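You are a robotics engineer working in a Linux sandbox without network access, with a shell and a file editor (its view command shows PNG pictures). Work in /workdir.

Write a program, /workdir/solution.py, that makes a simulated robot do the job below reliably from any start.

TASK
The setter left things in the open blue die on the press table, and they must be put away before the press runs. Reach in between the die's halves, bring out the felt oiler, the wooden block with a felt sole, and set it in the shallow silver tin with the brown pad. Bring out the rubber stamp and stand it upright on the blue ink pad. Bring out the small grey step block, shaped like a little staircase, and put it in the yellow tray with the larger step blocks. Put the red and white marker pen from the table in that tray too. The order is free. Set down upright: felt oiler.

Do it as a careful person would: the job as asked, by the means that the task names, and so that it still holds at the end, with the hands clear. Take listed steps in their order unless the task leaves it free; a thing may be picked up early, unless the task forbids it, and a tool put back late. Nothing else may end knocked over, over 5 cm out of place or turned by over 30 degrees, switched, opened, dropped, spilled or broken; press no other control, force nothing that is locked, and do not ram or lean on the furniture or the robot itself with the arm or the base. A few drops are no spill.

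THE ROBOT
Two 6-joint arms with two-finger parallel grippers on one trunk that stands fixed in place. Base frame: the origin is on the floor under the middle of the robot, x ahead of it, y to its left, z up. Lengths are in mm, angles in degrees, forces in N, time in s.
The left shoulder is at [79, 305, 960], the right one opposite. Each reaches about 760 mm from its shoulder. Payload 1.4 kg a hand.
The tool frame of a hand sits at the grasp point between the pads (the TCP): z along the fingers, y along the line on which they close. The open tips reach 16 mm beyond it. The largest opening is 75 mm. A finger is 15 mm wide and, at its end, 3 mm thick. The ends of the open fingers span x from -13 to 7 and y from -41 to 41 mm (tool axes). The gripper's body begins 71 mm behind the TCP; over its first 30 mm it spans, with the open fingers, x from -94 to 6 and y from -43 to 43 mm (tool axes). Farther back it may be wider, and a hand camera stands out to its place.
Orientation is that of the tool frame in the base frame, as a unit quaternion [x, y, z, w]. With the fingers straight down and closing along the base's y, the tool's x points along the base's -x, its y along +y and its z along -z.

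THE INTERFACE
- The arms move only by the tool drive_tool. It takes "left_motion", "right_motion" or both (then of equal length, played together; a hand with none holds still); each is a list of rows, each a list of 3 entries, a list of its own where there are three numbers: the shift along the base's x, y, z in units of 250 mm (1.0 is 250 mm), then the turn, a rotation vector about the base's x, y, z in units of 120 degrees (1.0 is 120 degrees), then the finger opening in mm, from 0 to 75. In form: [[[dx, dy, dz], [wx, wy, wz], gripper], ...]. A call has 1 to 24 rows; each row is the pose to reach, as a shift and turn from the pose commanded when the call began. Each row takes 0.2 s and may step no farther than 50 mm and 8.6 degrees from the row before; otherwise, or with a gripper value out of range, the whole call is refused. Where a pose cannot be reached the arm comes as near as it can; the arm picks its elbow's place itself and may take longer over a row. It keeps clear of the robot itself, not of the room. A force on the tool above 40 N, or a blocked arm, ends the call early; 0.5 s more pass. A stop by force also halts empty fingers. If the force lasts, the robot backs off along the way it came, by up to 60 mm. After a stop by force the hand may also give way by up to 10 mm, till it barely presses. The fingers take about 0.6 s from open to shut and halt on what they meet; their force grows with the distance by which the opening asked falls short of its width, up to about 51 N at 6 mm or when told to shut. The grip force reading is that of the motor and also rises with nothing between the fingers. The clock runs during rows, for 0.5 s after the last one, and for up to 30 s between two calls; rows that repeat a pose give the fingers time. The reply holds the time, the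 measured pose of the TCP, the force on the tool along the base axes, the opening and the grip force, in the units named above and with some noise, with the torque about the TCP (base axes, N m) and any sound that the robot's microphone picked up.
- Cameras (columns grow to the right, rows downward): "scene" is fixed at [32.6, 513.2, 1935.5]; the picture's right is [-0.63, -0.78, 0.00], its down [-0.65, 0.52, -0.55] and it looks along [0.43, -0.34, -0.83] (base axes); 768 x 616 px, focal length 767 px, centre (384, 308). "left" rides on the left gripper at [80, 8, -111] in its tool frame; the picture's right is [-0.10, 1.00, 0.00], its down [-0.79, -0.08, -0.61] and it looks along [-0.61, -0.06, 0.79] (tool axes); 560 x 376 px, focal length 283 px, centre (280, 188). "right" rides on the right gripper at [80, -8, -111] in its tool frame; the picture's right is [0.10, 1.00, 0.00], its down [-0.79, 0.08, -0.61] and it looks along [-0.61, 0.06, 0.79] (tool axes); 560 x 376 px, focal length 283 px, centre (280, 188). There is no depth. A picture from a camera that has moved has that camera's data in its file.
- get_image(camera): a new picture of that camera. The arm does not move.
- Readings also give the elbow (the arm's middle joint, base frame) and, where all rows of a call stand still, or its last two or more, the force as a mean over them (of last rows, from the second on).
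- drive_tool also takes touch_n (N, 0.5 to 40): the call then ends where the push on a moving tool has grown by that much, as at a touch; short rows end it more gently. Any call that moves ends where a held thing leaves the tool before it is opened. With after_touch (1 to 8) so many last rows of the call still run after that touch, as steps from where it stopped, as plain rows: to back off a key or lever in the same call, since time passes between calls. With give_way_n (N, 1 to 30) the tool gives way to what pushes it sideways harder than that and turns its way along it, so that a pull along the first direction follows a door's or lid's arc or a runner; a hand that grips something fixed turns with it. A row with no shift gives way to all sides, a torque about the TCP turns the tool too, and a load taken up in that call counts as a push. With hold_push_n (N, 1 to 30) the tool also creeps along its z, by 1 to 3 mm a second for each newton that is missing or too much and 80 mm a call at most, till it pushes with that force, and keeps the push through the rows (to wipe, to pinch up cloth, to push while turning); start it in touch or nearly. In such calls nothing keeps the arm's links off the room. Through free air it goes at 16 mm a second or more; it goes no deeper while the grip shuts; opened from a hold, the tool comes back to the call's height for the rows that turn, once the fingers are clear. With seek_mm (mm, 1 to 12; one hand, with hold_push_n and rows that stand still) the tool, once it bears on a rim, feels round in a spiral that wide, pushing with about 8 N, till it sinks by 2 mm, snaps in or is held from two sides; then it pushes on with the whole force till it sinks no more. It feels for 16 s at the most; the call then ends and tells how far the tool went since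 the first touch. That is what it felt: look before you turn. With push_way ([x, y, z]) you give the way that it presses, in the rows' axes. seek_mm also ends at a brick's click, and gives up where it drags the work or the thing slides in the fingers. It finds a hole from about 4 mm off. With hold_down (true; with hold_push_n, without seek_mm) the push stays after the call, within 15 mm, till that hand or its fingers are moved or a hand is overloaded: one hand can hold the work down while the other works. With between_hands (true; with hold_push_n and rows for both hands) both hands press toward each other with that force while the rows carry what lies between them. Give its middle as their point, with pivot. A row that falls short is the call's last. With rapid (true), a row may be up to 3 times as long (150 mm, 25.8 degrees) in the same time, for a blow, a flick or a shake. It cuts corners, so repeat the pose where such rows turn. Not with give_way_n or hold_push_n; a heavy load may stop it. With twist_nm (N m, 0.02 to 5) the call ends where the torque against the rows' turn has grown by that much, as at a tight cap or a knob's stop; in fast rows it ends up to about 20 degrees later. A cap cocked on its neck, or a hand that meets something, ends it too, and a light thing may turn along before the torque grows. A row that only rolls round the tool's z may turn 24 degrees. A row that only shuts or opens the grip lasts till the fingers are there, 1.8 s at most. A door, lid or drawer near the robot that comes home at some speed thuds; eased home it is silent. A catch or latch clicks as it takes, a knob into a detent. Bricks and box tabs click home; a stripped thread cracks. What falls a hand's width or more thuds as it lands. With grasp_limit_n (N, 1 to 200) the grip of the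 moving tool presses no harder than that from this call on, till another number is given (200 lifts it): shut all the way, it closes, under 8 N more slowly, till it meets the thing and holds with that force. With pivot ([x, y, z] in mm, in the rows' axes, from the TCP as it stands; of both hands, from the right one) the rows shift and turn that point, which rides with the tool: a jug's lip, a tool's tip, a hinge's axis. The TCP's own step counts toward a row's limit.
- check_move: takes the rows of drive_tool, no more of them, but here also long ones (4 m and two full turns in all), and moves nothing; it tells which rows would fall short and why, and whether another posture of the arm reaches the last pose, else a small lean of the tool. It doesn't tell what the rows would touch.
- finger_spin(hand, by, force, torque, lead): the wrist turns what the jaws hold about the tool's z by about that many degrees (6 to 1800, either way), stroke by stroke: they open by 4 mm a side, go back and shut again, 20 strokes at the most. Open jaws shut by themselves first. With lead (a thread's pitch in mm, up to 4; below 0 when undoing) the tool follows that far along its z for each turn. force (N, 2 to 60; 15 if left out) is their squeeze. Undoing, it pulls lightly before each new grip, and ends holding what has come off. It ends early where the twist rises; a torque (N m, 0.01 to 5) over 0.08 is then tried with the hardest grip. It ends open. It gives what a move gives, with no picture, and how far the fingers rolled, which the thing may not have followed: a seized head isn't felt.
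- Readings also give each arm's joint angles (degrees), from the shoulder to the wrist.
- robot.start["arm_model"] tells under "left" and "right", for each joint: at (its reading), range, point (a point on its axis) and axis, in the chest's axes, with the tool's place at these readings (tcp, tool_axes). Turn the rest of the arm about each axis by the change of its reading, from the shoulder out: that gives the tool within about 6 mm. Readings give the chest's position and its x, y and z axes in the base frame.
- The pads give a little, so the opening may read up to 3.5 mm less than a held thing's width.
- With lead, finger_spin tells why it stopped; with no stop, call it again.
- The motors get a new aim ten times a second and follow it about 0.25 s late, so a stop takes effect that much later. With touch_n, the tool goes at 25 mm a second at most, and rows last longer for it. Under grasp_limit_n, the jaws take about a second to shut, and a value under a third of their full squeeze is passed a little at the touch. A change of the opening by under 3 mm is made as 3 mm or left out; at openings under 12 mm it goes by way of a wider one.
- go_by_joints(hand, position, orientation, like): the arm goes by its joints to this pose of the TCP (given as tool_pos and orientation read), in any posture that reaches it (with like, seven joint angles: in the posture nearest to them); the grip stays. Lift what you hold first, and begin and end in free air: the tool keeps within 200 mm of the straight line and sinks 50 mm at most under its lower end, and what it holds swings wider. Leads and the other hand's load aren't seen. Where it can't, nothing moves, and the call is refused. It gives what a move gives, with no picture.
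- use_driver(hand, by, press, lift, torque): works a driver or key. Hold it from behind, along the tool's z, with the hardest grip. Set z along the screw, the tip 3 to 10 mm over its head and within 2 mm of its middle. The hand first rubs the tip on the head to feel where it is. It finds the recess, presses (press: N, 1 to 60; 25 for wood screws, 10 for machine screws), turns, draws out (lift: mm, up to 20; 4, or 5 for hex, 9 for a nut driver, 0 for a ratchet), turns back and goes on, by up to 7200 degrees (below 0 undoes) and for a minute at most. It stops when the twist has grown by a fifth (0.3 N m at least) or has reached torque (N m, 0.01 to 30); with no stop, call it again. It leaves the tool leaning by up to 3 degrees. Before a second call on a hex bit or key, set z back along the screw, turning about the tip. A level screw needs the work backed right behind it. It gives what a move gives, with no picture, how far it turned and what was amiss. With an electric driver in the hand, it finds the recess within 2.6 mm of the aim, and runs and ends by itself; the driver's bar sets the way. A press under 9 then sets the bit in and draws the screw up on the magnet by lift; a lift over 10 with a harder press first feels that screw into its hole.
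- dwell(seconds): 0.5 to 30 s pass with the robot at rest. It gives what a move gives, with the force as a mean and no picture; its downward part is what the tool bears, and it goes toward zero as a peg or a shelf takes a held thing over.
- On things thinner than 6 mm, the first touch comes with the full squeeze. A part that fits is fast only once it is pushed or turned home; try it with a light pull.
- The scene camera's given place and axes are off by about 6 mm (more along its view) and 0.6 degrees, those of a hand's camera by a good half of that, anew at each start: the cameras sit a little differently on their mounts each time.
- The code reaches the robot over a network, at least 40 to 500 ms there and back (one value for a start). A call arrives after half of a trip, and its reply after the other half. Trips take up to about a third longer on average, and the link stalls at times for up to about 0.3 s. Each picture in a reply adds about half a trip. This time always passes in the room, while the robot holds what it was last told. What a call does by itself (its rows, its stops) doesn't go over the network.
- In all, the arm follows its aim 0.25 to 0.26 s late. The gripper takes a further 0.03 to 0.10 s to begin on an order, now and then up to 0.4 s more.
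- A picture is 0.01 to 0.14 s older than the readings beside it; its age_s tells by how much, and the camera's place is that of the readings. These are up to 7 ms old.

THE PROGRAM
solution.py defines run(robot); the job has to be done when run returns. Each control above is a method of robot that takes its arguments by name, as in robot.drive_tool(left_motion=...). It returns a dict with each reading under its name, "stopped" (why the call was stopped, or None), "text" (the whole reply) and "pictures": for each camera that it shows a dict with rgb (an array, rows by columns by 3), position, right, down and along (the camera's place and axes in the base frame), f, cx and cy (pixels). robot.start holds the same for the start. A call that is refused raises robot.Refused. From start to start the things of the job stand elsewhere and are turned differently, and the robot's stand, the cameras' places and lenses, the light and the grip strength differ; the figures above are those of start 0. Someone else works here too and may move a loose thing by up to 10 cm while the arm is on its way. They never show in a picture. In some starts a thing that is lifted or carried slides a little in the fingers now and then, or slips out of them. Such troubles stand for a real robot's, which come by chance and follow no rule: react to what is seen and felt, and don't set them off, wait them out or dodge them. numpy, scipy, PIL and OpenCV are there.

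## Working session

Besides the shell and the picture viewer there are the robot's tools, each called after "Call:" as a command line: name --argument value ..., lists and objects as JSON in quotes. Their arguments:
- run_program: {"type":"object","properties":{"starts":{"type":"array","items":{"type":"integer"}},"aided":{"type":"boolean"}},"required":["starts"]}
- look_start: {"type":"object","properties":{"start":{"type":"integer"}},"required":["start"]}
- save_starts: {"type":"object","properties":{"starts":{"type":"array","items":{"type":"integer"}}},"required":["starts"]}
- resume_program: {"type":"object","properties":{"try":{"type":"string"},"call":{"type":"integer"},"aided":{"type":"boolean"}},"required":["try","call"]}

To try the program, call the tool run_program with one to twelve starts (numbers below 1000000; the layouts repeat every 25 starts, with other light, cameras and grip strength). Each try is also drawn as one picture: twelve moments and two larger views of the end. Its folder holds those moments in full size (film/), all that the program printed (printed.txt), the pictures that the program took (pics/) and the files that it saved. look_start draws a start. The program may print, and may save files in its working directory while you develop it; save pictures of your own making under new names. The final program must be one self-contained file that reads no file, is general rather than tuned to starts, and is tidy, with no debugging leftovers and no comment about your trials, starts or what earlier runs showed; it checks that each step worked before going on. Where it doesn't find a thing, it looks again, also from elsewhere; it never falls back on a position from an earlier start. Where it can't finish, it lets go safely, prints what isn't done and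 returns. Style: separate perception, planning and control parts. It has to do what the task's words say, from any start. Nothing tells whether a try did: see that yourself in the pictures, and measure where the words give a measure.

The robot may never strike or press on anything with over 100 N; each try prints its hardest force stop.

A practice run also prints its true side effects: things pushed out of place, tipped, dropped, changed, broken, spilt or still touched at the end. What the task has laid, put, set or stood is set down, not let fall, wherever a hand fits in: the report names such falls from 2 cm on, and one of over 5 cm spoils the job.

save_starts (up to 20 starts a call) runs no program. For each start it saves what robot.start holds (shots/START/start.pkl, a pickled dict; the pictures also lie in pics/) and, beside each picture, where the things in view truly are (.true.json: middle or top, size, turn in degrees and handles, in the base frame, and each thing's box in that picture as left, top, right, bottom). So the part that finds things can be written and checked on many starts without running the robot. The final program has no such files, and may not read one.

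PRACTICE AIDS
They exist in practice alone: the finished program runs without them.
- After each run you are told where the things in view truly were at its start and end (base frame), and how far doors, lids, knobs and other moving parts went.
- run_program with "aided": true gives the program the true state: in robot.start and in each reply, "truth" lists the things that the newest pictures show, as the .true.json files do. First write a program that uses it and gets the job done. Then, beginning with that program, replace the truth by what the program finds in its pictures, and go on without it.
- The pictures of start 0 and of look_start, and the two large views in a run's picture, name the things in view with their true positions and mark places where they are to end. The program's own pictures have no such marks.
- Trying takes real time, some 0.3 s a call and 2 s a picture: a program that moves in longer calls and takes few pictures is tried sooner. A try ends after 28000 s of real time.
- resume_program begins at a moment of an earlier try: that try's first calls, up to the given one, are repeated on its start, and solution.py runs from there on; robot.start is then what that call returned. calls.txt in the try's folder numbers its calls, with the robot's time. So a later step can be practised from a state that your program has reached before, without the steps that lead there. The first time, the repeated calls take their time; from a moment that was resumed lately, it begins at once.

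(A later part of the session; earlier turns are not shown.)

```bash
cd /workdir; cat src/00_head.py src/10_geometry.py src/20_models.py
```

```text
import contextlib
import heapq
import itertools
from collections import namedtuple

import cv2
import numpy as np
from scipy.linalg import block_diag
from scipy.spatial import ConvexHull
from scipy.spatial.transform import Rotation

# ----------------------------------------------------------------------------
# Geometry: poses, convex solids and the bodies made of them (mm, degrees)
# ----------------------------------------------------------------------------

AHEAD, LEFT, UP = np.eye(3)
LAYERS = ("edge cosine", "edge sine", "tan", "yellow", "red", "blue", "teal",
          "grey", "white", "black", "plain")


def turn(vector):
    """The rotation matrix of a rotation vector."""
    return cv2.Rodrigues(np.radians(np.asarray(vector, float)))[0]


def turn_vector(matrix):
    """The rotation vector of a rotation matrix."""
    return np.degrees(Rotation.from_matrix(np.array(matrix)).as_rotvec())


def turns(axis, angles):
    """The rotation matrices for many angles about one axis."""
    cross = np.cross(np.eye(3), axis)
    angles = np.radians(angles)[..., None, None]
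    return np.eye(3) + np.sin(angles) * cross + (1 - np.cos(angles)) * (cross @ cross)


def angle_about(axis, start, end):
    """The turn about the axis that brings the direction start to end."""
    flat = (start * end).sum(-1) - (start @ axis) * (end @ axis)
    return np.degrees(np.arctan2(np.cross(start, end) @ axis, flat))


def rotated(matrices, vectors):
    return (matrices @ vectors[..., None])[..., 0]


def about_z(angle):
    return turns(UP, angle)


def unit(vector):
    return vector / np.maximum(np.linalg.norm(vector, axis=-1, keepdims=True), 1e-9)


def heading(vector):
    return float(np.degrees(np.arctan2(vector[1], vector[0])))


def wrapped(angle, period=360.0):
    return (angle + period / 2) % period - period / 2


def ramp(value, low, high):
    return np.clip((value - low) / (high - low), 0, 1)


def grid(*axes):
    """All combinations of the given values, one in each row."""
    return np.stack(np.meshgrid(*axes, indexing="ij"), -1).reshape(-1, len(axes)).astype(float)


class Pose:
    """A place p and an orientation R, or whole arrays of them."""

    def __init__(self, p=(0, 0, 0), R=np.eye(3)):
        p, R = np.asarray(p, float), np.asarray(R, float)
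        many = np.broadcast_shapes(p.shape[:-1], R.shape[:-2])
        self.p, self.R = np.broadcast_to(p, many + (3,)), np.broadcast_to(R, many + (3, 3))

    @staticmethod
    def joined(poses):
        return Pose(np.vstack([pose.p.reshape(-1, 3) for pose in poses]),
                    np.vstack([pose.R.reshape(-1, 3, 3) for pose in poses]))

    def __len__(self):
        return len(self.p)

    def __getitem__(self, index):
        return Pose(self.p[index], self.R[index])

    def __matmul__(self, other):
        return Pose(self.p + rotated(self.R, other.p), self.R @ other.R)

    def inverse(self):
        back = self.R.swapaxes(-1, -2)
        return Pose(-rotated(back, self.p), back)

    def outward(self, points):
        points = np.asarray(points, float)
        if points.ndim == 1:
            return rotated(self.R, points) + self.p
        return points @ self.R.swapaxes(-1, -2) + self.p[..., None, :]

    def inward(self, points):
        return (np.asarray(points, float) - self.p) @ self.R

    def shifted(self, shift):
        return Pose(self.p + shift, self.R)

    def offset(self, other):
        """The shift and the turn that lead from this pose to the other."""
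        return other.p - self.p, turn_vector(other.R @ self.R.T)

    def apart(self, other):
        """The distance and the angle between this pose and the other."""
        return tuple(np.linalg.norm(part, axis=-1) for part in self.offset(other))


class Solid:
    """A convex part with the name of its paint (None: it is not looked for)."""

    def __init__(self, points, paint=None, creases=False):
        points = np.asarray(points, float)
        hull = ConvexHull(points)
        self.points, self.paint, self.creases = points[hull.vertices], paint, creases
        self.low, self.high = points.min(0), points.max(0)
        self.middle = (self.low + self.high) / 2
        self.radius = np.linalg.norm(self.points - self.middle, axis=1).max()
        planes = np.unique(hull.equations.round(5) + 0.0, axis=0).astype(np.float32)
        self.normals, self.offsets = planes[:, :3].copy(), planes[:, 3:].copy()
        ends, sides = [], []
        for face, (corners, neighbours) in enumerate(zip(hull.simplices, hull.neighbors)):
            for k, other in enumerate(neighbours):
                pair = hull.equations[[face, other], :3]
                if other > face and pair[0] @ pair[1] < 0.9999:
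                    ends.append(points[np.delete(corners, k)])
                    sides.append(pair)
        self.edge_ends, self.edge_sides = np.array(ends), np.array(sides)

    def distance(self, points):
        """A lower bound of each point's distance from the solid; below 0 inside it."""
        return (self.normals @ points.T + self.offsets).max(0)

    def entry(self, eye, points, swell=0.0):
        """The share of the way from the eye to each point at which the solid is met."""
        start = self.normals @ eye[:, None] + self.offsets - swell
        rate = self.normals @ (points - eye).T
        rate[np.abs(rate) < 1e-9] = 1e-9
        share = -start / rate
        enter = np.where(rate < 0, share, 0.0).max(0).clip(0)
        leave = np.where(rate > 0, share, np.inf).min(0)
        return np.where(enter < leave, enter, np.inf)


def box(x, y, z, paint=None, bevel=0.0, creases=False):
    """A box between the given limits, with rounded edges if bevel is given."""
    low, high = np.sort(np.array([x, y, z], float), axis=1).T
    signs = grid((-1, 1), (-1, 1), (-1, 1))
    corners = (low + high) / 2 + signs * ((high - low) / 2 - bevel)
    if bevel:
        ways = unit(grid((0, 1), (0, 1), (0, 1))[1:])
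        corners = (corners[:, None] + bevel * signs[:, None] * ways).reshape(-1, 3)
    return Solid(corners, paint, creases)


def lathe(profile, paint=None, at=(0, 0, 0), axis=2, sides=16):
    """A solid of revolution from (place along the axis, radius) pairs."""
    angles = np.arange(sides) * 2 * np.pi / sides
    points = np.array([(r * np.cos(a), r * np.sin(a), h) for h, r in profile for a in angles])
    return Solid(np.roll(points, (axis + 1) % 3, axis=1) + at, paint)


def walls(foot, top, height, thickness, paint, corner):
    """The walls and corner posts of an open box; foot and top are its outer half sizes."""
    spans = np.c_[np.subtract(foot, corner + 1), np.add(top, 1)]
    solids = [box(x * spans[0], y * spans[1], np.add(height, (-1, 1))) for x, y in grid((-1, 1), (-1, 1))]
    for axis, sign in itertools.product((0, 1), (-1, 1)):
        points = []
        for half, z in ((foot, height[0]), (top, height[1])):
            for inset, end in itertools.product((0, thickness), (-1, 1)):
                point = [0, 0, z]
                point[axis] = sign * (half[axis] - inset)
                point[1 - axis] = end * (half[1 - axis] - corner)
                points.append(point)
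        solids.append(Solid(points, paint))
    return solids


class Shape:
    """A rigid set of solids, with points spread along the edges of the painted ones."""

    def __init__(self, name, solids, spacing=2.0):
        self.name, self.solids = name, solids
        self.corners = np.vstack([solid.points for solid in solids])
        self.middle = (self.corners.min(0) + self.corners.max(0)) / 2
        self.radius = np.linalg.norm(self.corners - self.middle, axis=1).max()
        marks = []
        for solid in (solid for solid in solids if solid.paint):
            for (start, end), sides in zip(solid.edge_ends, solid.edge_sides):
                count = max(1, round(np.linalg.norm(end - start) / spacing))
                marks += [(start + (k + 0.5) / count * (end - start), unit(end - start), sides,
                           solid.middle, LAYERS.index(solid.paint), solid.creases) for k in range(count)]
        if marks:
            columns = [np.array(column) for column in zip(*marks)]
            kept = ~(columns[5] & self._seams(columns[0], columns[2]))
            self.points, self.tangents, self.sides, self.cores, self.layers, self.creases = (
                column[kept] for column in columns)

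    def _seams(self, points, sides):
        """Which points of edges lie where two solids meet flush."""
        def inside(first, second):
            probes = points + first * sides[:, 0] + second * sides[:, 1]
            return np.any([solid.distance(probes) < 0 for solid in self.solids], axis=0)

        return (inside(0.4, -0.4) | inside(-0.4, 0.4)) & ~inside(0.4, 0.4)


class Body:
    """A shape at a pose."""

    def __init__(self, shape, pose):
        self.shape, self.pose = shape, pose

    @property
    def middle(self):
        return self.pose.outward(self.shape.middle)

    @property
    def corners(self):
        return self.pose.outward(self.shape.corners)

    @property
    def cores(self):
        return self.pose.outward([solid.middle for solid in self.shape.solids])

    def distance(self, points, beyond=60.0):
        """How far each point is from the body, up to the given limit."""
        def box_distance(low, high):
            return np.maximum(np.float32(low)[:, None] - local, local - np.float32(high)[:, None]).max(0)

        gaps = np.full(len(points), beyond, np.float32)
        local = np.float32(self.pose.R.T) @ np.float32(points).T - np.float32(self.pose.p @ self.pose.R)[:, None]
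        near = np.flatnonzero(box_distance(self.shape.corners.min(0), self.shape.corners.max(0)) < beyond)
        if len(near):
            local, least = np.take(local, near, axis=1), gaps[near]
            low, high = local.min(1) - beyond, local.max(1) + beyond
            for solid in self.shape.solids:
                if (solid.low < high).all() and (solid.high > low).all():
                    close = np.flatnonzero(box_distance(solid.low, solid.high) < least)
                    least[close] = np.minimum(least[close], solid.distance(np.take(local, close, axis=1).T))
            gaps[near] = least
        return gaps

    def entry(self, eye, points, swell=0.0):
        """The share of the way from the eye to each point at which the body is met."""
        eye, points = self.pose.inward(eye), self.pose.inward(points)
        ways = unit(points - eye)
        shares = np.full(len(points), np.inf)
        for solid in self.shape.solids:
            offset = solid.middle - eye
            near = offset @ offset - (ways @ offset) ** 2 < (solid.radius + 2 * abs(swell)) ** 2
            if near.any():
                shares[near] = np.minimum(shares[near], solid.entry(eye, points[near], swell))
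        return shares


# ----------------------------------------------------------------------------
# Models: the shapes of the press, the loose things and the hand
# ----------------------------------------------------------------------------

TABLE_HEIGHT = 900.0
TABLE_EDGE = -303.0
DIE_HEIGHT = 210.0
SLOTS = (-780, -592, -404, -214, 152, 340, 528, 716)
SLOT_WIDTH = 28.0
FULL_OPENING = 75.0


def press_shape():
    """The press; its origin is on the table, under the front face of the die."""
    solids = [
        box((TABLE_EDGE, 700), (-1100, 1100), (-600, 0)),
        box((TABLE_EDGE, TABLE_EDGE + 0.5), (-800, 800), (-0.5, 0), "plain"),
        box((TABLE_EDGE - 35, TABLE_EDGE), (-1100, 1100), (-600, -60)),
        box((-12, 480), (-360, 300), (0, 20)),
        box((5, 455), (-178, 210), (20, 120)),
        box((0, 460), (-250, 250), (120, 159), "teal", creases=True),
        box((55.5, 405), (-183, 183), (159, DIE_HEIGHT), "plain", creases=True),
        box((108, 356), (-64, 64), (388, 447.5)),
        box((0, 460), (-250, 250), (448, 486), "teal", creases=True),
        box((-72, 600), (-600, 600), (486, 1000)),
        box((-5, 60), (280, 465), (0, 75)),
    ]
    solids += [box((TABLE_EDGE + 2, -15), (y - SLOT_WIDTH / 2, y + SLOT_WIDTH / 2), (-1, 0.2),
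                   "black") for y in SLOTS]
    for side in (-1, 1):
        solids += [
            box((5, 56), (side * 67, side * 140), (159, 208.3), "teal", creases=True),
            box((108, 356), (side * 64, side * 130.5), (388, 447.5), "teal", creases=True),
            lathe([(159, 26), (197, 26), (208, 17)], "plain", (34.5, side * 207.5, 0)),
            lathe([(349, 16.4), (400, 16.4), (448, 14)], "plain", (35, side * 207.5, 0)),
            lathe([(349, 15), (400, 15), (448, 13)], "plain", (425, side * 207.5, 0)),
            box((81, 92), (side * 143, side * 153), (210, 220)),
        ]
    return Shape("press", solids, spacing=4.0)


def stand_shape():
    """The robot's own base plate and its camera pole."""
    return Shape("stand", [box((-120, 150), (-430, 430), (800, 893)),
                           box((-160, 10), (-50, 50), (893, 1600))])


def hand_shape(gap, mirror):
    """What the hand's camera sees of its gripper; mirror is 1 on the left, -1 on the right."""
    solids = [box((-94, 6), (-46, 46), (-101, -70)),
              box((-4, 6), (mirror * (gap / 2 - 36), mirror * (gap / 2 + 24)), (-72, -63))]
    tip = [(6, 0, 16), (6, 2, 15), (-1, 0, 16), (-1, 2, 15)]
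    knee = [(9, 0, -12), (6, 8, -12), (-21, 0, -12), (-21, 8, -12)]
    root = [(15, 0, -66), (6, 25, -50), (6, 25, -66), (-58, 0, -66), (-58, 25, -66)]
    solids += [Solid((np.array(part) + (0, gap / 2, 0)) * (1, side, 1))
               for side in (-1, 1) for part in (tip + knee, knee + root)]
    return Shape("hand", solids)


# the edges of the open left gripper that its camera sees
FINGER_LINES = np.array([
    [(-3.6, -36.5, 11.7), (-44.2, -36.5, -46.0)], [(-4.6, 36.3, 12.6), (-40.2, 37.5, -31.1)],
    [(6.5, -40.0, 14.4), (5.2, -46.1, -12.4)], [(5.6, 40.1, 13.8), (5.6, 44.1, -8.9)],
    [(5.3, -46.9, -14.3), (5.8, -61.0, -49.0)], [(5.4, 45.1, -12.4), (5.9, 58.3, -45.0)],
    [(5.1, -37.7, 9.5), (5.2, -42.4, -60.4)], [(5.3, 38.9, 9.6), (5.4, 40.9, -60.4)],
    [(5.6, -63.0, -61.2), (-12.0, -59.8, -67.7)], [(5.8, 6.5, -63.5), (5.5, 26.3, -63.3)],
])


def hand_balls(gap):
    """Balls (x, y, z, radius) that fill the hand and its camera, in the tool frame."""
    rows = ((14, 2, -3), (5, 2.5, -12), (-5, 3.5, -24), (-17, 5, -38),
            (-30, 7, -52), (-44, 10, -70), (-59, 12, -82))
    balls = [(x, side * (gap / 2 + r), z, r) for z, r, far in rows for side in (-1, 1)
             for x in np.linspace(7 - r, far, 2 + int(-far / 22))]
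    balls += [(x, y, -90, 21) for x in (-14, -44, -74) for y in (-26, 0, 26)]
    balls += [(-44, 0, z, 31) for z in (-125, -165)]
    balls += [(x, 0, -120, 12) for x in (0, 20, 40, 60)]
    return np.array(balls + [(88, side * 8, -122, 22) for side in (-1, 1)], float)


def stairs(length, height):
    tread, rise = length / 6, height / 5
    return [box((k * tread - length / 2, length / 2), (-16, 16), (k * rise, (k + 1) * rise),
                "grey", creases=True) for k in range(5)]


def pinches(point, axis, step=5.0):
    """Tool poses at a point that close along the axis, from all the way round."""
    axis = unit(np.array(axis, float))
    ahead = unit(np.cross(axis, np.cross(-UP, axis)))
    first = np.array([np.c_[np.cross(way, ahead), way, ahead] for way in (axis, -axis)])
    return Pose.joined([Pose(point, turns(axis, np.arange(0, 360, step)) @ R) for R in first])


def low_pinches(along, lean, radius, opening):
    """Grips across a rod that lies along x, with the lower fingertip just on the table."""
    poses = pinches((along, 0, radius), turns(AHEAD, lean)[1])
    poses = poses[poses.R[:, 2, 2] < -0.75]
    tips = hand_balls(opening)[:8]
    sunk = (tips[:, 3] - poses.outward(tips[:, :3])[..., 2]).max(1) + 1
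    return poses.shifted((sunk / poses.R[:, 2, 2])[:, None] * poses.R[..., 2])


class Kind(Shape):
    """A loose thing: its shape, the ways it can lie and the ways it can be gripped.

    key is the paint, if any, that gives its first solid away. soles are the directions that
    can point down, each with the turn after which the thing looks the same again.
    grips are tool poses, each set with the width there and a cost; play is how much
    wider the fingers open to take it.
    """

    def __init__(self, name, solids, key, soles, grips=(), play=36.0, squeeze=40.0):
        super().__init__(name, solids)
        self.key, self.play, self.squeeze = key, play, squeeze
        self.rests = [(self.resting_on(sole), period) for sole, period in soles]
        skin = np.vstack([self.corners, self.points])
        self.skin = skin[np.unique(skin // 9, axis=0, return_index=True)[1]]
        if grips:
            grips = [(poses[self.fitting(poses, width)], width, cost) for poses, width, cost in grips]
            self.grips = Pose.joined([grip[0] for grip in grips])
            self.widths, self.grip_costs = (
                np.concatenate([[grip[k]] * len(grip[0]) for grip in grips]) for k in (1, 2))

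    def opening(self, width):
        return min(FULL_OPENING, width + self.play)

    def fitting(self, poses, width):
        """Which tool poses keep the open hand clear of the thing itself."""
        balls = hand_balls(self.opening(width))
        gaps = Body(self, Pose()).distance(poses.outward(balls[:, :3]).reshape(-1, 3))
        return (gaps.reshape(len(poses), -1) - balls[:, 3]).min(1) > 3

    def resting_on(self, sole):
        """The pose in which the thing lies on the origin with that direction down."""
        sole = unit(np.array(sole, float))
        axis = unit(np.cross(sole, -UP)) if abs(sole[2]) < 1 else AHEAD
        R = turns(axis, np.degrees(np.arccos(-sole[2])))
        return Pose([*-(R @ self.middle)[:2], -(self.corners @ R[2]).min()], R)


DOWN = (0, 0, -1)
PRESS = press_shape()
STAND = Body(stand_shape(), Pose())
OILER = Kind(
    "felt oiler",
    [box((-30, 30), (-22.5, 22.5), (0, 18.3), "tan", 3),
     box((-30, 30), (-22.5, 22.5), (18.3, 46), "tan", 4)],
    "tan", [(DOWN, 180), ((0, 1, 0), 360), ((1, 0, 0), 360), ((0, 0, 1), 180)],
    [(pinches((0, 0, 30), (1, 0, 0)), 60, 2), (pinches((0, 0, 30), (0, 1, 0)), 45, 0)])
STAMP = Kind(
    "rubber stamp",
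    [lathe([(32, 6), (55, 15.4), (62, 16.5), (68, 15.3), (74, 10.5), (77.5, 3)], "tan"),
     lathe([(12, 8.6), (42, 7.2)], "tan"),
     box((-30.5, 30.5), (-15.5, 15.5), (4, 16), "tan", creases=True),
     box((-29, 29), (-14, 14), (0, 6), "plain")],
    "tan", [(DOWN, 180), ((0, 1, 0), 360), ((1, 0, 0.31), 360)],
    [(pinches((0, 0, 58), about_z(angle)[0]), 32, 0) for angle in range(0, 180, 15)])
BLOCK = Kind(
    "small step block", stairs(51, 34), None,
    [(DOWN, 360), ((0, 1, 0), 360), ((0, -1, 0), 360), ((1, 0, 0), 360), ((-0.8, 0, 1), 360)],
    [(pinches((8.5, across, 22), (1, 0, 0), 3), 34, 3 + abs(across) / 3) for across in (-7, 0, 7)]
    + [(pinches((8, 0, 18), (0, 1, 0)), 32, 0)], squeeze=200.0)
PEN = Kind(
    "marker pen",
    [lathe([(20, 10), (64, 10), (67.5, 8)], "red", (0, 0, 9), axis=0),
     lathe([(-60, 9), (20, 9)], "white", (0, 0, 9), axis=0),
     lathe([(-67.5, 8.5), (-60, 8.5)], "red", (0, 0, 9), axis=0)],
    "red", [(DOWN, 360)],
    [(low_pinches(along, lean, 9, 38), 18, (lean / 10) ** 2 + abs(along) / 10)
     for lean in range(-30, 31, 5) for along in (-30, -15, 0, 15, 30)],
    play=20.0, squeeze=30.0)
TIN = Kind(
    "oil tin",
    [box((-56.4, 56.4), (-40.8, 40.8), (0, 10.5), "tan"),
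     *walls((60, 45), (60, 45), (0, 16), 2, "plain", 8)],
    "tan", [(DOWN, 180)])
INK_PAD = Kind(
    "ink pad",
    [box((-48, 48), (-29, 29), (13, 14), "blue"),
     box((-55, 55), (-36, 36), (0, 13), "plain"),
     box((-55, 55), (37, 108), (0, 9), "plain")],
    "blue", [(DOWN, 360)])
TRAY = Kind(
    "yellow tray",
    [box((-76, 76), (-106, 106), (0, 4)),
     *walls((77, 107), (80, 110), (0, 75), 4, "yellow", 10)],
    "yellow", [(DOWN, 180)])
LARGE_BLOCK = Kind("large step block", stairs(60, 40), "grey", [(DOWN, 360)])
CARRIED = (PEN, BLOCK, OILER, STAMP)
LOOSE = (TRAY, INK_PAD, TIN, PEN, OILER, STAMP, BLOCK)
```

```bash
cd /workdir; cat src/30_kinematics.py src/40_perception.py
```

```text
# ----------------------------------------------------------------------------
# Kinematics of one arm
# ----------------------------------------------------------------------------

JOINTS = [0, 1, 3, 4, 5, 6]


class Linkage:
    """An arm with an upright first joint, three parallel ones and a two-joint wrist."""

    def __init__(self, model, chest):
        self.zero = np.array(model["at"])[JOINTS]
        self.low, self.high = np.array(model["range"])[JOINTS].T
        self.points = chest.outward(np.array(model["point"])[JOINTS])
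        self.axes = unit(np.array(model["axis"])[JOINTS] @ chest.R.T)
        tool_axes = Rotation.from_matrix(np.array(model["tool_axes"]).T).as_matrix()
        self.tool = chest @ Pose(model["tcp"], tool_axes)
        self.wrist = self.points[4] + self.axes[4] * ((self.points[5] - self.points[4]) @ self.axes[4])

    def links(self, joints):
        """How each link has moved from where it is at the model's readings."""
        motions, motion = [], Pose()
        for k, (point, axis) in enumerate(zip(self.points, self.axes)):
            R = turns(axis, joints[..., k] - self.zero[k])
            motion = motion @ Pose(point - R @ point, R)
            motions.append(motion)
        return motions

    def forward(self, joints):
        return self.links(joints)[-1] @ self.tool

    def balls(self, joints, hand):
        """The middles and radii of balls that fill the arm, with those of its hand."""
        _, shoulder, elbow, knuckle, motor, _ = self.points
        parts = [(1, np.linspace(shoulder, elbow, 6), 42), (2, np.linspace(elbow, knuckle, 6), 42),
                 (3, [motor + k * unit(motor - self.wrist) for k in (8, 40)], 35),
                 (5, self.tool.outward(hand[:, :3]), hand[:, 3])]
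        links = self.links(joints)
        return (np.concatenate([links[k].outward(middles) for k, middles, _ in parts], axis=-2),
                np.concatenate([np.broadcast_to(radii, len(middles)) for _, middles, radii in parts]))

    def twists(self, joints, point):
        """The shift of a point of the tool, and its turn, for a degree of each joint."""
        links = self.links(joints)
        axes = np.array([link.R @ axis for link, axis in zip(links, self.axes)])
        origins = np.array([link.outward(origin) for link, origin in zip(links, self.points)])
        return np.c_[np.radians(np.cross(axes, point - origins)), axes]

    def inverse(self, poses):
        """The joint angles for tool poses, elbow up; NaN where they are out of reach."""
        base, shoulder, elbow, knuckle = self.points[:4]
        upright, hinge, _, _, swing, roll = self.axes
        motion = poses @ self.tool.inverse()
        wrist = motion.outward(self.wrist) - base
        first = angle_about(upright, self.wrist - base, wrist)
        undo = turns(upright, -first)
        R, wrist = undo @ motion.R, rotated(undo, wrist) + base

        along, across = hinge @ roll, hinge @ np.cross(swing, roll)
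        aside = (R @ roll) @ hinge / np.hypot(along, across)
        fifth = np.degrees(np.arcsin(aside.clip(-1, 1)) * np.sign(across) - np.arctan(along / across))
        pitch = angle_about(hinge, turns(swing, fifth) @ roll, R @ roll)
        sixth = angle_about(roll, hinge @ R, turns(swing, -fifth) @ hinge)

        span = wrist - turns(hinge, pitch) @ (self.wrist - knuckle) - shoulder
        upper, fore = elbow - shoulder, knuckle - elbow
        cosine = ((span ** 2).sum(-1) - upper @ upper - fore @ fore) / (
            2 * np.linalg.norm(upper) * np.linalg.norm(fore))
        bend = np.degrees(np.arccos(np.where(np.abs(cosine) < 1, cosine, np.nan)))
        third = bend - angle_about(hinge, upper, fore)
        second = angle_about(hinge, upper + turns(hinge, third) @ fore, span)
        change = np.stack([first, second, third, pitch - second - third, fifth, sixth], -1)
        middle = (self.low + self.high) / 2
        return middle + wrapped(self.zero + change - middle)


# ----------------------------------------------------------------------------
# Perception: laying the models' outlines over the pictures
# ----------------------------------------------------------------------------

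# hue, the saturations over which the paint fades in and out, and its width
HUES = {
    "tan": (70, (0.10, 0.22), (0.62, 0.80), 0.08),
    "yellow": (80, (0.42, 0.65), (3, 4), 0.18),
    "red": (32, (0.20, 0.40), (3, 4), 0.15),
    "blue": (246, (0.18, 0.33), (3, 4), 0.08),
    "teal": (217, (0.08, 0.20), (0.45, 0.60), 0.07),
}
CHROMA = np.float32([[1, -1, 0], [1, 1, -2]]).T / np.float32([2, 6]) ** 0.5
BLURS = (6.0, 3.0, 1.5)


def blurred(image, sigma):
    return cv2.GaussianBlur(image, (0, 0), sigma)


class Guess:
    """A pose with the ways in which it may be off.

    Each twist is a shift and a turn; value tells how much of each is applied.
    """

    def __init__(self, pose, twists=(), covariance=()):
        self.start, self.twists = pose, np.reshape(twists, (-1, 6))
        self.covariance = np.reshape(covariance, (len(self.twists),) * 2)
        self.value = np.zeros(len(self.twists))

    @staticmethod
    def around(pose, spreads, axes=np.eye(3)):
        """Free along and about the given axes, by the six spreads that are not 0."""
        spreads = np.array(spreads, float)
        free = spreads > 0
        return Guess(pose, np.kron(np.eye(2), axes.T)[free], np.diag(spreads[free] ** 2))

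    @property
    def pose(self):
        twist = self.value @ self.twists
        return Pose(self.start.p + twist[:3], turn(twist[3:]) @ self.start.R)

    def motion(self, points):
        """How the points move with each freedom: points by 3 by freedoms."""
        arms = np.radians(points - self.pose.p)[:, None]
        return (self.twists[:, :3] + np.cross(self.twists[:, 3:], arms)).swapaxes(1, 2)


class Picture:
    """An image with its camera, its edges and a likelihood map for each paint."""

    def __init__(self, shot):
        self.f, self.centre = shot["f"], np.array([shot["cx"], shot["cy"]]) - 0.5
        self.size = np.array(shot["rgb"].shape[1::-1])
        self.camera = Pose(shot["position"], np.array([shot[k] for k in ("right", "down", "along")]).T)
        self.blind = np.zeros(self.size[::-1], np.uint8)
        logs = blurred(np.log(shot["rgb"].astype(np.float32) + 8), 0.7)
        light, chroma = logs.mean(2), logs @ CHROMA
        some = chroma[::4, ::4].reshape(-1, 2)
        chroma -= np.median(some[np.argsort((some ** 2).sum(1))[:len(some) // 2]], axis=0)
        self.tones = np.dstack([light, 1.5 * chroma])
        self.layers = self._layers(light, blurred(chroma, 0.8))
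        self._soft = {}

    def _layers(self, light, chroma):
        dx, dy = (cv2.Sobel(self.tones, -1, *order, scale=1 / 8) for order in ((1, 0), (0, 1)))
        xx, yy, xy = (dx * dx).sum(2), (dy * dy).sum(2), (dx * dy).sum(2)
        self.grain = max(0.012, 1.5 * np.median(xx + yy) ** 0.5)
        power = xx + yy + self.grain ** 2
        layers = [(xx - yy) / power, 2 * xy / power]
        for hue, rise, fall, width in HUES.values():
            along, off = np.moveaxis(chroma @ about_z(hue)[:2, :2].astype(np.float32), 2, 0)
            layers.append(ramp(along, *rise) * (1 - ramp(along, *fall))
                          * np.exp(-0.5 * (off / width) ** 2))
        grey = 1 - ramp(np.linalg.norm(chroma, axis=2), 0.2, 0.45)
        small = cv2.resize(light, None, fx=0.125, fy=0.125, interpolation=cv2.INTER_AREA)
        lighter = light - cv2.resize(blurred(small, 4), tuple(self.size))
        layers += [grey * (1 - ramp(light, 5.35, 5.5)), grey * ramp(lighter, 0.15, 0.5),
                   ramp(-lighter, 0.2, 0.7), 0 * grey]
        return np.array(layers, np.float32)

    def project(self, points):
        local = self.camera.inward(points)
        return self.centre + self.f * local[..., :2] / np.maximum(local[..., 2:], 1e-3)

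    def depth(self, points):
        return self.camera.inward(points)[..., 2]

    def ray(self, pixel):
        return self.camera.R @ np.r_[(np.asarray(pixel) - self.centre) / self.f, 1]

    def shows(self, points):
        """Which points lie in the picture, outside the part that the robot covers."""
        pixels = self.project(points)
        inside = ((pixels > 3) & (pixels < self.size - 4)).all(-1) & (self.depth(points) > 30)
        column, row = pixels[inside].round().astype(int).T
        inside[inside] = self.blind[row, column] == 0
        return inside

    def cover(self, points, margin):
        """Ignore the part of the picture that the hull of the points covers."""
        hull = cv2.convexHull(self.project(points).clip(-3000, 3000).astype(np.int32))
        cv2.fillConvexPoly(self.blind, hull, 1)
        cv2.polylines(self.blind, [hull], True, 1, 2 * margin + 1)
        self._soft = {}

    def read(self, layers, pixels, blur=0.0):
        """The values of the given layers at the pixels; 0 beyond the picture."""
        if blur not in self._soft:
            soft = self.layers * (self.blind == 0)
            soft = np.array([blurred(layer, blur) for layer in soft]) if blur else soft
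            self._soft[blur] = np.pad(soft, ((0, 0), (1, 1), (1, 1))).ravel()
        width, height = self.size + 2
        column = (pixels[..., 0] + 1.5).clip(0, width - 1).astype(np.int32)
        row = (pixels[..., 1] + 1.5).clip(0, height - 1).astype(np.int32)
        return self._soft[blur][(layers * height + row) * width + column]

    def hidden(self, points, bodies):
        hidden = np.zeros(len(points), bool)
        for body in bodies:
            rest = np.flatnonzero(~hidden)
            hidden[rest] = body.entry(self.camera.p, points[rest], -0.35) < 1
        return hidden


class Outline:
    """Points on the visible edges of a shape, in its own frame.

    cores are points on the inner side of the edges, rim tells the silhouette from
    the creases, and share is the part of the whole outline that is in view.
    """

    def __init__(self, guess, points, tangents, cores, paints, rim, share=1.0):
        self.guess, self.points, self.tangents, self.cores = guess, points, tangents, cores
        self.paints, self.rim, self.share = paints, rim, share

    def __len__(self):
        return len(self.points)

    @staticmethod
    def of_shape(picture, shape, guess, screens=(), most=300):
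        pose = guess.pose
        facing = (shape.sides * (pose.inward(picture.camera.p) - shape.points)[:, None]).sum(2) > 0
        rim = facing[:, 0] != facing[:, 1]
        chosen = np.flatnonzero(rim | (shape.creases & facing.all(1)))
        points = pose.outward(shape.points[chosen])
        own = ~picture.hidden(points, [Body(shape, pose)])
        chosen, points = chosen[own], points[own]
        seen = picture.shows(points)
        seen[seen] = ~picture.hidden(points[seen] + 3 * UP, screens)
        chosen, pixels = chosen[seen], picture.project(points[seen])
        for cell in (2, 3, 4, 6, 8, 12, 16):
            kept = np.unique((pixels // cell) @ (1, 4096), return_index=True)[1]
            if len(kept) <= most:
                break
        chosen = chosen[kept]
        return Outline(guess, shape.points[chosen], shape.tangents[chosen], shape.cores[chosen],
                       shape.layers[chosen], rim[chosen], seen.mean() if len(seen) else 0.0)

    @staticmethod
    def of_lines(lines, count=20):
        shares = np.linspace(0, 1, count)[:, None, None]
        points = (lines[:, 0] + shares * (lines[:, 1] - lines[:, 0])).reshape(-1, 3)
        tangents = np.tile(unit(lines[:, 1] - lines[:, 0]), (count, 1))
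        return Outline(Guess(Pose()), points, tangents, points,
                       np.full(len(points), LAYERS.index("plain")), np.zeros(len(points), bool))

    def drawn(self, picture):
        """The points in the room, their pixels, the outward normals and the cores' pixels."""
        pose = self.guess.pose
        points = pose.outward(self.points)
        pixels, cores = picture.project(points), picture.project(pose.outward(self.cores))
        normals = unit(picture.project(points + self.tangents @ pose.R.T) - pixels)[:, ::-1] * (-1, 1)
        normals[((pixels - cores) * normals).sum(1) < 0] *= -1
        return points, pixels, normals, cores

    def probes(self, picture, blur):
        """Where to read which layer, and with what weight, to tell how well it lies."""
        _, pixels, normals, cores = self.drawn(picture)
        room = ((pixels - cores) * normals).sum(1, keepdims=True)
        inside = pixels - normals * np.minimum(1 + blur, room)
        nx, ny = normals.T
        zero = np.zeros(len(self), int)
        return (np.array([zero, zero + 1, self.paints, self.paints, self.paints]),
                np.array([pixels, pixels, inside, (pixels + cores) / 2, pixels + normals * (1 + blur)]),
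                np.array([nx * nx - ny * ny, 2 * nx * ny, zero + 0.4, zero + 0.3, self.rim * -0.6]))

    def contrast(self, picture):
        """From 0 to 1: how much of the outline lies on edges."""
        if len(self) < 12:
            return 0.0
        layers, pixels, weights = self.probes(picture, 1.5)
        normals = self.drawn(picture)[2]
        edges = np.max([(picture.read(layers[:2], pixels[:2] + step * normals) * weights[:2]).sum(0)
                        for step in (-0.8, 0, 0.8)], axis=0).clip(0)
        return float(np.average(edges, weights=1.0 + self.rim))

    def quality(self, picture):
        """The same, less if the paints are wrong; glare or a label may hide a third of each."""
        painted = self.paints != LAYERS.index("plain")
        if not painted.any():
            return self.contrast(picture)
        layers, pixels, _ = self.probes(picture, 1.5)
        found = picture.read(layers[2:4], pixels[2:4]).mean(0)
        for paint in np.unique(self.paints):
            chosen = self.paints == paint
            found[chosen] = np.sort(found[chosen])[chosen.sum() // 3:].mean()
        return self.contrast(picture) * float(0.2 + 0.8 * ramp(found[painted].mean(), 0, 0.7))


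class Fit:
    """Moves a camera and some outlines, each within its freedoms, onto a picture's edges."""

    def __init__(self, picture, camera, outlines):
        self.picture, self.camera = picture, camera
        self.outlines = [outline for outline in outlines if len(outline)]
        self.guesses = [camera] + [outline.guess for outline in self.outlines]
        self.ends = np.cumsum([len(guess.value) for guess in self.guesses])
        self.prior = np.linalg.inv(block_diag(*[guess.covariance for guess in self.guesses]))

    @property
    def value(self):
        return np.concatenate([guess.value for guess in self.guesses])

    @value.setter
    def value(self, value):
        for guess, part in zip(self.guesses, np.split(value, self.ends[:-1])):
            guess.value = part
        self.picture.camera = self.camera.pose

    def _linearised(self):
        """Pixels, normals, pixels per mm, and how the pixels move with the freedoms."""
        picture, parts = self.picture, []
        for k, outline in enumerate(self.outlines):
            points, pixels, normals, _ = outline.drawn(picture)
            motion = np.zeros((len(points), 3, self.ends[-1]))
            motion[..., :self.ends[0]] = -self.camera.motion(points)
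            motion[..., self.ends[k]:self.ends[k + 1]] = outline.guess.motion(points)
            scale, axes = picture.f / picture.depth(points), picture.camera.R.T
            lens = axes[:2] - ((pixels - picture.centre) / picture.f)[..., None] * axes[2]
            parts.append((pixels, normals, scale, scale[:, None, None] * lens @ motion))
        return [np.concatenate(column) for column in zip(*parts)]

    def coarse(self, blurs=BLURS, most=4000):
        """Scatter trial poses over the blurred picture and keep the best; gives its score."""
        random = np.random.default_rng(0)
        start = self.value
        _, normals, _, slopes = self._linearised()
        across = (normals[..., None] * slopes).sum(1)
        sharpness = across.T @ across / len(across)
        best, earlier = start[None], self.prior
        for blur in blurs:
            layers, pixels, weights = (np.concatenate(column, axis=1) for column in zip(
                *[outline.probes(self.picture, blur) for outline in self.outlines]))
            later = self.prior + sharpness / blur ** 2
            for information in (earlier, later):
                cells = np.sqrt(np.linalg.det(later) / np.linalg.det(information))
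                count = int(np.clip(12 * cells, most / 16, most))
                noise = random.normal(size=(count, len(start))) @ np.linalg.inv(
                    np.linalg.cholesky(information))
                trials = np.vstack([best, best[np.arange(count) % len(best)] + noise])
                moves = np.float32(slopes @ (trials - start).T).transpose(2, 0, 1)
                read = self.picture.read(layers, np.float32(pixels) + moves[:, None], blur)
                scores = (read * np.float32(weights)).sum((1, 2)) / len(normals)
                scores -= 0.002 * ((trials @ self.prior) * trials).sum(1)
                best = trials[np.argsort(-scores)[:8]]
            earlier = later
        self.value = best[0]
        return scores.max()

    def _edges(self, pixels, normals, reach):
        """The likeliest edge across each outline point, and how clear it is."""
        picture, steps = self.picture, np.arange(-reach - 1, reach + 1.01, 0.5)
        line = pixels[:, None] + steps[:, None] * normals[:, None]
        tones = np.mean([cv2.remap(picture.tones, np.float32(line + side * normals[:, None, ::-1] * (-1, 1)),
                                   None, cv2.INTER_LINEAR, borderMode=cv2.BORDER_REPLICATE)
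                         for side in (-1.5, 0, 1.5)], axis=0)
        slope = np.linalg.norm(tones[:, 2:] - tones[:, :-2], axis=2)
        before, peak, after = slope[:, :-2], slope[:, 1:-1], slope[:, 2:]
        steps, line = steps[2:-2], line[:, 2:-2]
        paints, rim = (np.concatenate([getattr(outline, name) for outline in self.outlines])[:, None]
                       for name in ("paints", "rim"))
        border = (picture.read(paints, line - 2 * normals[:, None])
                  - picture.read(paints, line + 2 * normals[:, None])).clip(0) * rim
        clarity = (peak >= np.maximum(before, after)) * peak / (peak + 3 * picture.grain) * (1 + 2 * border)
        at = np.arange(len(pixels)), (clarity * np.exp(-(steps / reach) ** 2)).argmax(1)
        bend = np.minimum(before[at] - 2 * peak[at] + after[at], -1e-6)
        offsets = steps[at[1]] + (0.25 * (before[at] - after[at]) / bend).clip(-0.5, 0.5)
        return pixels + offsets[:, None] * normals, clarity[at]

    def fine(self, reaches=(5, 4, 3, 2)):
        """Pull the outlines onto the nearest edges; gives the covariance that is left."""
        for reach in reaches:
            edges, clarity = self._edges(*self._linearised()[:2], reach)
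            for _ in range(2):
                pixels, normals, scale, slopes = self._linearised()
                misses = ((edges - pixels) * normals).sum(1)
                across = (normals[..., None] * slopes).sum(1)
                weights = clarity / (1 + (3 * misses / reach) ** 2) / (4 + 2 * scale ** 2)
                information = self.prior + across.T @ (across * weights[:, None])
                self.value = self.value + np.linalg.solve(
                    information, across.T @ (weights * misses) - self.prior @ self.value)
        return np.linalg.inv(information)
```

```bash
cd /workdir; cat src/45_search.py src/47_eyes.py
```

```text
GOOD, SURE = 0.62, 0.76


class Match(namedtuple("Match", "quality pose share rise", defaults=[0.0])):
    """How well a thing fits at a pose, how much of it is in view, and how much higher it seems."""

    @property
    def good(self):
        return self.quality > GOOD and self.share > 0.3

    @property
    def worth(self):
        return self.quality * self.share ** 0.25


NO_MATCH = Match(0.0, None, 0.0)


def find_press(picture):
    """The press in a scene picture, or None; the picture's camera is corrected by it."""
    given, trials = picture.camera, []
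    for x, y in grid(range(480, 760, 90), range(-450, 451, 90)):
        guess = Guess.around(Pose([x, y, TABLE_HEIGHT]), [35, 35, 0, 0, 0, 2])
        outline = Outline.of_shape(picture, PRESS, guess, most=250)
        if len(outline) > 80:
            trials.append((Fit(picture, Guess(given), [outline]).coarse(BLURS[:1], 400), guess.pose))
    results = []
    for _, pose in sorted(trials, key=lambda trial: -trial[0])[:4]:
        picture.camera = given
        camera = Guess.around(given, [4, 4, 6, 0.45, 0.45, 0.45], given.R)
        guess = Guess.around(pose, [15, 15, 0, 0, 0, 1])
        Fit(picture, camera, [Outline.of_shape(picture, PRESS, guess)]).coarse()
        outline = Outline.of_shape(picture, PRESS, guess, most=900)
        Fit(picture, camera, [outline]).fine()
        results.append((outline.quality(picture), guess.pose, camera.pose))
    quality, pose, picture.camera = max(results, key=lambda result: result[0], default=(0, None, given))
    return Body(PRESS, pose) if quality > 0.45 else None


def level_places(bodies, spacing=12.0):
    """Points on the free, level tops of the bodies, as far into the press as a hand can reach."""
    places = []
    for body in bodies:
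        for solid in body.shape.solids:
            low, high = solid.low, np.minimum(solid.high, (200, np.inf, np.inf))
            if (high - low)[:2].min() > 40 and body.pose.R[2, 2] > 0.95:
                places.append(body.pose.outward(grid(
                    *[np.arange(low[k] + spacing / 2, high[k], spacing) for k in (0, 1)], [high[2]])))
    places = np.vstack(places)
    places = places[(places[:, 2] > TABLE_HEIGHT - 1) & (places[:, 2] < TABLE_HEIGHT + DIE_HEIGHT + 5)]
    for body in bodies:
        places = places[body.distance(places + 8 * UP) > 4]
    return places


def sight_spreads(picture, place, spread):
    """Level axes along and across the line of sight, and how loosely a picture fixes each."""
    sight = unit(place - picture.camera.p)
    return about_z(heading(sight)), spread / np.array([max(-sight[2], 0.4), 1.0])


def likely_places(picture, kind, rest, places, screens, count):
    """The places that show a patch of the kind's key paint; without one, the first in view."""
    key = kind.solids[0]
    raised = places + rest.outward([kind.middle, key.middle])[:, 2].max() * UP
    seen = picture.shows(raised)
    seen[seen] = ~picture.hidden(raised[seen], screens)
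    places, raised = places[seen], raised[seen]
    scores, chosen = np.linspace(1, 0.5, len(places)), []
    if kind.key:
        pixels, ring = picture.project(raised)[:, None], about_z(np.arange(0, 360, 45))[:, :2, 0]
        radii = picture.f / picture.depth(raised)[:, None, None] * key.radius
        inner, outer = (picture.read(LAYERS.index(kind.key), pixels + share * radii * ring, 3.0).mean(1)
                        for share in (0.3, 1.5))
        scores = inner - 0.6 * outer
    while len(chosen) < count and len(scores) and scores.max() > 0.08:
        chosen.append(places[scores.argmax()])
        axes, reach = sight_spreads(picture, chosen[-1], 0.6 * key.radius)
        scores[np.linalg.norm(((places - chosen[-1]) @ axes)[:, :2] / reach, axis=1) < 1] = 0
    return chosen


def blurs_for(picture, kind, pose):
    """The blurs that suit the size at which the thing appears."""
    size = kind.radius * picture.f / max(picture.depth(pose.p), 30)
    return BLURS if size > 55 else BLURS[1:]


def fitted(picture, kind, guess, screens):
    """Move the guess onto the thing in the picture; gives its outline there."""
    camera = Guess(picture.camera)
    outline = Outline.of_shape(picture, kind, guess, screens, most=150)
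    if len(outline) >= 12:
        Fit(picture, camera, [outline]).coarse(blurs_for(picture, kind, guess.pose), 600)
        outline = Outline.of_shape(picture, kind, guess, screens)
    if len(outline) >= 12:
        Fit(picture, camera, [outline]).fine((4, 3, 2))
    return outline


def match(picture, kind, pose, screens, spread=4.0):
    """Fit a thing that rests near the pose and at its height, behind the screens."""
    axes, spreads = sight_spreads(picture, pose.p, spread)
    guess = Guess.around(pose, [*spreads, 1.5 + spread / 8, 0, 0, 3 + spread / 4], axes)
    outline, rise = fitted(picture, kind, guess, screens), guess.value[2]
    return Match(outline.quality(picture), guess.pose.shifted(-rise * UP), outline.share, rise)


def best_of(*results):
    return max(results, key=lambda result: result.worth, default=NO_MATCH)


def overlaps(body, others, depth=5.0):
    """Whether a body reaches into any of the others."""
    points = np.vstack([body.corners, body.cores])
    return any(other.distance(points).min() < -depth or
               (other.shape is not PRESS and body.distance(other.cores).min() < -1) for other in others)


def search(picture, kind, places, screens, rests, count):
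    """The best fit of a thing at any of the places, lying in any of the given ways."""
    trials, key = [], kind.solids[0]
    for place in likely_places(picture, kind, rests[0][0], places, screens, count):
        axes, spreads = sight_spreads(picture, place, max(8, key.radius / 4))
        for rest, period in rests:
            for yaw in range(0, period, 20):
                pose = Pose(place, about_z(yaw)) @ rest
                pose = pose.shifted((place - pose.outward(key.middle)) * (1, 1, 0))
                guess = Guess.around(pose, [*spreads, 0, 0, 0, 7], axes)
                outline = Outline.of_shape(picture, kind, guess, most=90)
                if len(outline) >= 12:
                    fit = Fit(picture, Guess(picture.camera), [outline])
                    score = fit.coarse(blurs_for(picture, kind, pose)[:2], 160)
                    trials.append((score * outline.share ** 0.5, guess.pose))
    trials.sort(key=lambda trial: -trial[0])
    poses = (pose for _, pose in trials if not overlaps(Body(kind, pose), screens, 8))
    results = [match(picture, kind, pose, screens) for pose in itertools.islice(poses, 8)]
    return best_of(*[result for result in results if not overlaps(Body(kind, result.pose), screens, 8)])


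MOST_BLOCKS = 6


class Room:
    """What is known of the press and the loose things; handled ones may have tipped over."""

    def __init__(self, press):
        self.press, self.things, self.blocks, self.handled = press, {}, [], set()

    def bodies(self, without=None):
        return [self.press, *self.blocks,
                *[body for kind, body in self.things.items() if kind is not without]]

    def put(self, kind, pose):
        """Note where a thing is; what lies in the tray goes along with it."""
        if kind is TRAY and TRAY in self.things:
            tray = self.things[TRAY]
            for body in self.bodies(TRAY)[1:]:
                if within(body.middle, tray):
                    body.pose = pose @ tray.pose.inverse() @ body.pose
        self.things[kind] = Body(kind, pose)


def within(points, tray):
    """Which points are inside the tray, below its rim."""
    return (np.abs(tray.pose.inward(points) - TRAY.middle) < TRAY.corners.max(0) - TRAY.middle).all(-1)


class Eyes:
    """Takes the pictures and keeps the room and the arms' errors up to date from them."""

    def __init__(self, robot, arms):
        self.robot, self.arms = robot, arms
        self.room = self.scene_camera = None

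    def _take(self, camera):
        return Picture(self.robot.get_image(camera=camera)["pictures"][camera])

    def learn_mount(self, arm):
        """Find where the camera truly sits on the hand, from the open fingers that it sees."""
        arm.rest(1.0)
        picture = self._take(arm.side)
        arm.stated_mount = arm.linkage.forward(arm.reading).inverse() @ picture.camera
        camera = Guess.around(arm.stated_mount, [3, 3, 4.5, 0.35, 0.35, 0.35], arm.stated_mount.R)
        picture.camera = camera.pose
        fingers = Outline.of_lines(FINGER_LINES * (1, arm.mirror, 1))
        fit = Fit(picture, camera, [fingers])
        fit.coarse()
        fit.fine()
        quality = fingers.contrast(picture)
        log("mount", arm.side, camera.value, round(quality, 2))
        if quality > arm.mount_quality:
            arm.mount, arm.mount_quality = camera.pose, quality

    def scene_picture(self):
        picture = self._take("scene")
        picture.camera = self.scene_camera or picture.camera
        for arm in self.arms:
            middles, radii = arm.balls_at(arm.joints, arm.balls())
            for middle, radius in zip(middles, radii + 10):
                if picture.depth(middle) > 100:
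                    picture.cover(middle + radius * about_z(np.arange(0, 360, 45))[:, 0]
                                  @ picture.camera.R.T, 0)
        return picture

    def find_press(self):
        picture = self.scene_picture()
        press = find_press(picture)
        if press:
            self.room, self.scene_camera = Room(press), picture.camera
        return press is not None

    def look_over_scene(self, wanted=()):
        """Check the known things in the scene picture and look for the wanted ones."""
        picture = self.scene_picture()
        seen = self._recognise(picture, wanted, faint=(BLOCK,))
        if TRAY in seen:
            self._find_blocks(picture, TRAY in wanted)
        return seen

    def look_from_hand(self, arm, wanted=(), near=None):
        """The same with a hand's camera, which also tells where the hand truly is."""
        for _ in range(2):
            picture = self._take(arm.side)
            if arm.note_camera(picture.camera) < 1.5:
                break
        picture.camera = arm.mount
        hand = Body(hand_shape(arm.gap, arm.mirror), Pose())
        if arm.held:
            self._check_grip(picture, arm, hand)
        for body in filter(None, (hand, arm.held)):
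            for solid in body.shape.solids:
                picture.cover(body.pose.outward(solid.points), 3)

        room, camera = self.room, arm.camera_guess()
        registered = self._register(picture, camera)
        seen, guesses = self._recognise(picture, wanted, near=near), {}
        for kind, result in seen.items():
            guesses[kind] = Guess.around(result.pose, [20, 20, 0.4, 0, 0, 10])
            guesses[kind].value[2] = result.rise
        outlines = [Outline.of_shape(picture, kind, guess, room.bodies(kind)) for kind, guess in guesses.items()]
        if registered:
            outlines.append(Outline.of_shape(picture, PRESS, Guess(room.press.pose), room.bodies()[1:], 500))
        if sum(map(len, outlines)) > 20:
            covariance = Fit(picture, camera, outlines).fine((3, 3, 2))
            arm.correct(camera.value, covariance[:len(camera.value), :len(camera.value)])
            for kind, guess in guesses.items():
                room.put(kind, guess.pose.shifted(-guess.value[2] * UP))
        if TRAY in seen:
            self._find_blocks(picture, TRAY in wanted)
        trace(picture, self.room, arm, registered, seen)
        return seen

    def _register(self, picture, camera):
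        """Correct a hand camera's pose by the press; tells whether that worked."""
        press, *others = self.room.bodies()
        picture.camera = camera.pose
        for stage in (Fit.coarse, Fit.fine):
            outline = Outline.of_shape(picture, PRESS, Guess(press.pose), others)
            if len(outline) < 40:
                break
            stage(Fit(picture, camera, [outline]))
        else:
            log("  register", round(outline.quality(picture), 2), len(outline), camera.value)
            if outline.quality(picture) > 0.45:
                return True
        camera.value = 0 * camera.value
        picture.camera = camera.pose
        return False

    def _check_grip(self, picture, arm, hand):
        """Measure how the held thing sits in the fingers, where it may have slid or swung."""
        kind, results = arm.held.shape, []
        for swing in (0, 18, -18, 36, -36, 54, -54, 72, -72):
            guess = Guess.around(Pose(R=turns(LEFT, swing)) @ arm.held.pose, [5, 1.5, 5, 2.5, 6, 2.5])
            outline = fitted(picture, kind, guess, [hand])
            doubt = 0.1 * ramp(arm.held.pose.apart(guess.pose)[1], 6, 18)
            results.append(Match(outline.contrast(picture) - doubt, guess.pose, outline.share))
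            if results[-1].quality > SURE:
                break
        best = best_of(*results)
        log("  grip", round(best.quality, 2), round(best.share, 2), len(results), *arm.held.pose.offset(best.pose))
        if best.good:
            arm.held = Body(kind, best.pose)

    def _recognise(self, picture, wanted, faint=(), near=None):
        """The matches of the kinds that the picture shows, each noted at its place."""
        room, seen = self.room, {}
        for kind in LOOSE:
            known, screens = room.things.get(kind), room.bodies(kind)
            if kind is TRAY:
                screens = [body for body in screens if not (known and within(body.middle, known))]
            result, gone = NO_MATCH, False
            if known:
                result = match(picture, kind, known.pose, screens)
                steep = unit(picture.camera.p - known.middle)[2] > 0.5
                gone = kind.key and steep and result.share > 0.7 and result.quality < 0.5
                if result.quality < SURE and (kind in wanted or gone):
                    result = best_of(result, match(picture, kind, known.pose, screens, 13.0))
            if not result.good and (kind in wanted or gone):
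                log("  miss", kind.name, round(result.quality, 2), round(result.share, 2))
                result = self._search(picture, kind, screens, known.middle if known else near)
            if known and result.share or kind in wanted:
                log("  see", kind.name, round(result.quality, 2), round(result.share, 2))
            if result.good and (kind not in faint or result.quality > SURE):
                room.put(kind, result.pose)
                seen[kind] = result
        return seen

    def _search(self, picture, kind, screens, near):
        """Look for a thing all over the picture, or only near a point; upright first."""
        places = level_places(screens if kind in CARRIED else screens[:1])
        if kind not in CARRIED:
            places = places[places[:, 2] < TABLE_HEIGHT + 5]
        if near is not None:
            distances = np.linalg.norm(places - near, axis=1)
            places = places[np.argsort(distances)[:(distances < 240).sum()]]
        count = 6 if kind.key else 45
        result = search(picture, kind, places, screens, kind.rests[:1], count)
        if result.quality < SURE and kind in self.room.handled and len(kind.rests) > 1:
            tipped = search(picture, kind, places, screens, kind.rests[1:], count * 2 // 3)
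            result = best_of(result, tipped._replace(quality=tipped.quality - 0.05))
        return result

    def _find_blocks(self, picture, look_for_more):
        room = self.room
        for block in room.blocks:
            result = match(picture, LARGE_BLOCK, block.pose,
                           [body for body in room.bodies() if body is not block])
            if result.good:
                block.pose = result.pose
        for _ in range(MOST_BLOCKS - len(room.blocks) if look_for_more else 0):
            screens = room.bodies()
            places = level_places(screens[1:], 8.0)
            places = places[within(places, room.things[TRAY])]
            result = search(picture, LARGE_BLOCK, places, screens, LARGE_BLOCK.rests, 3)
            log("  large", round(result.quality, 2), round(result.share, 2))
            if not result.good:
                break
            room.blocks.append(Body(LARGE_BLOCK, result.pose))
```

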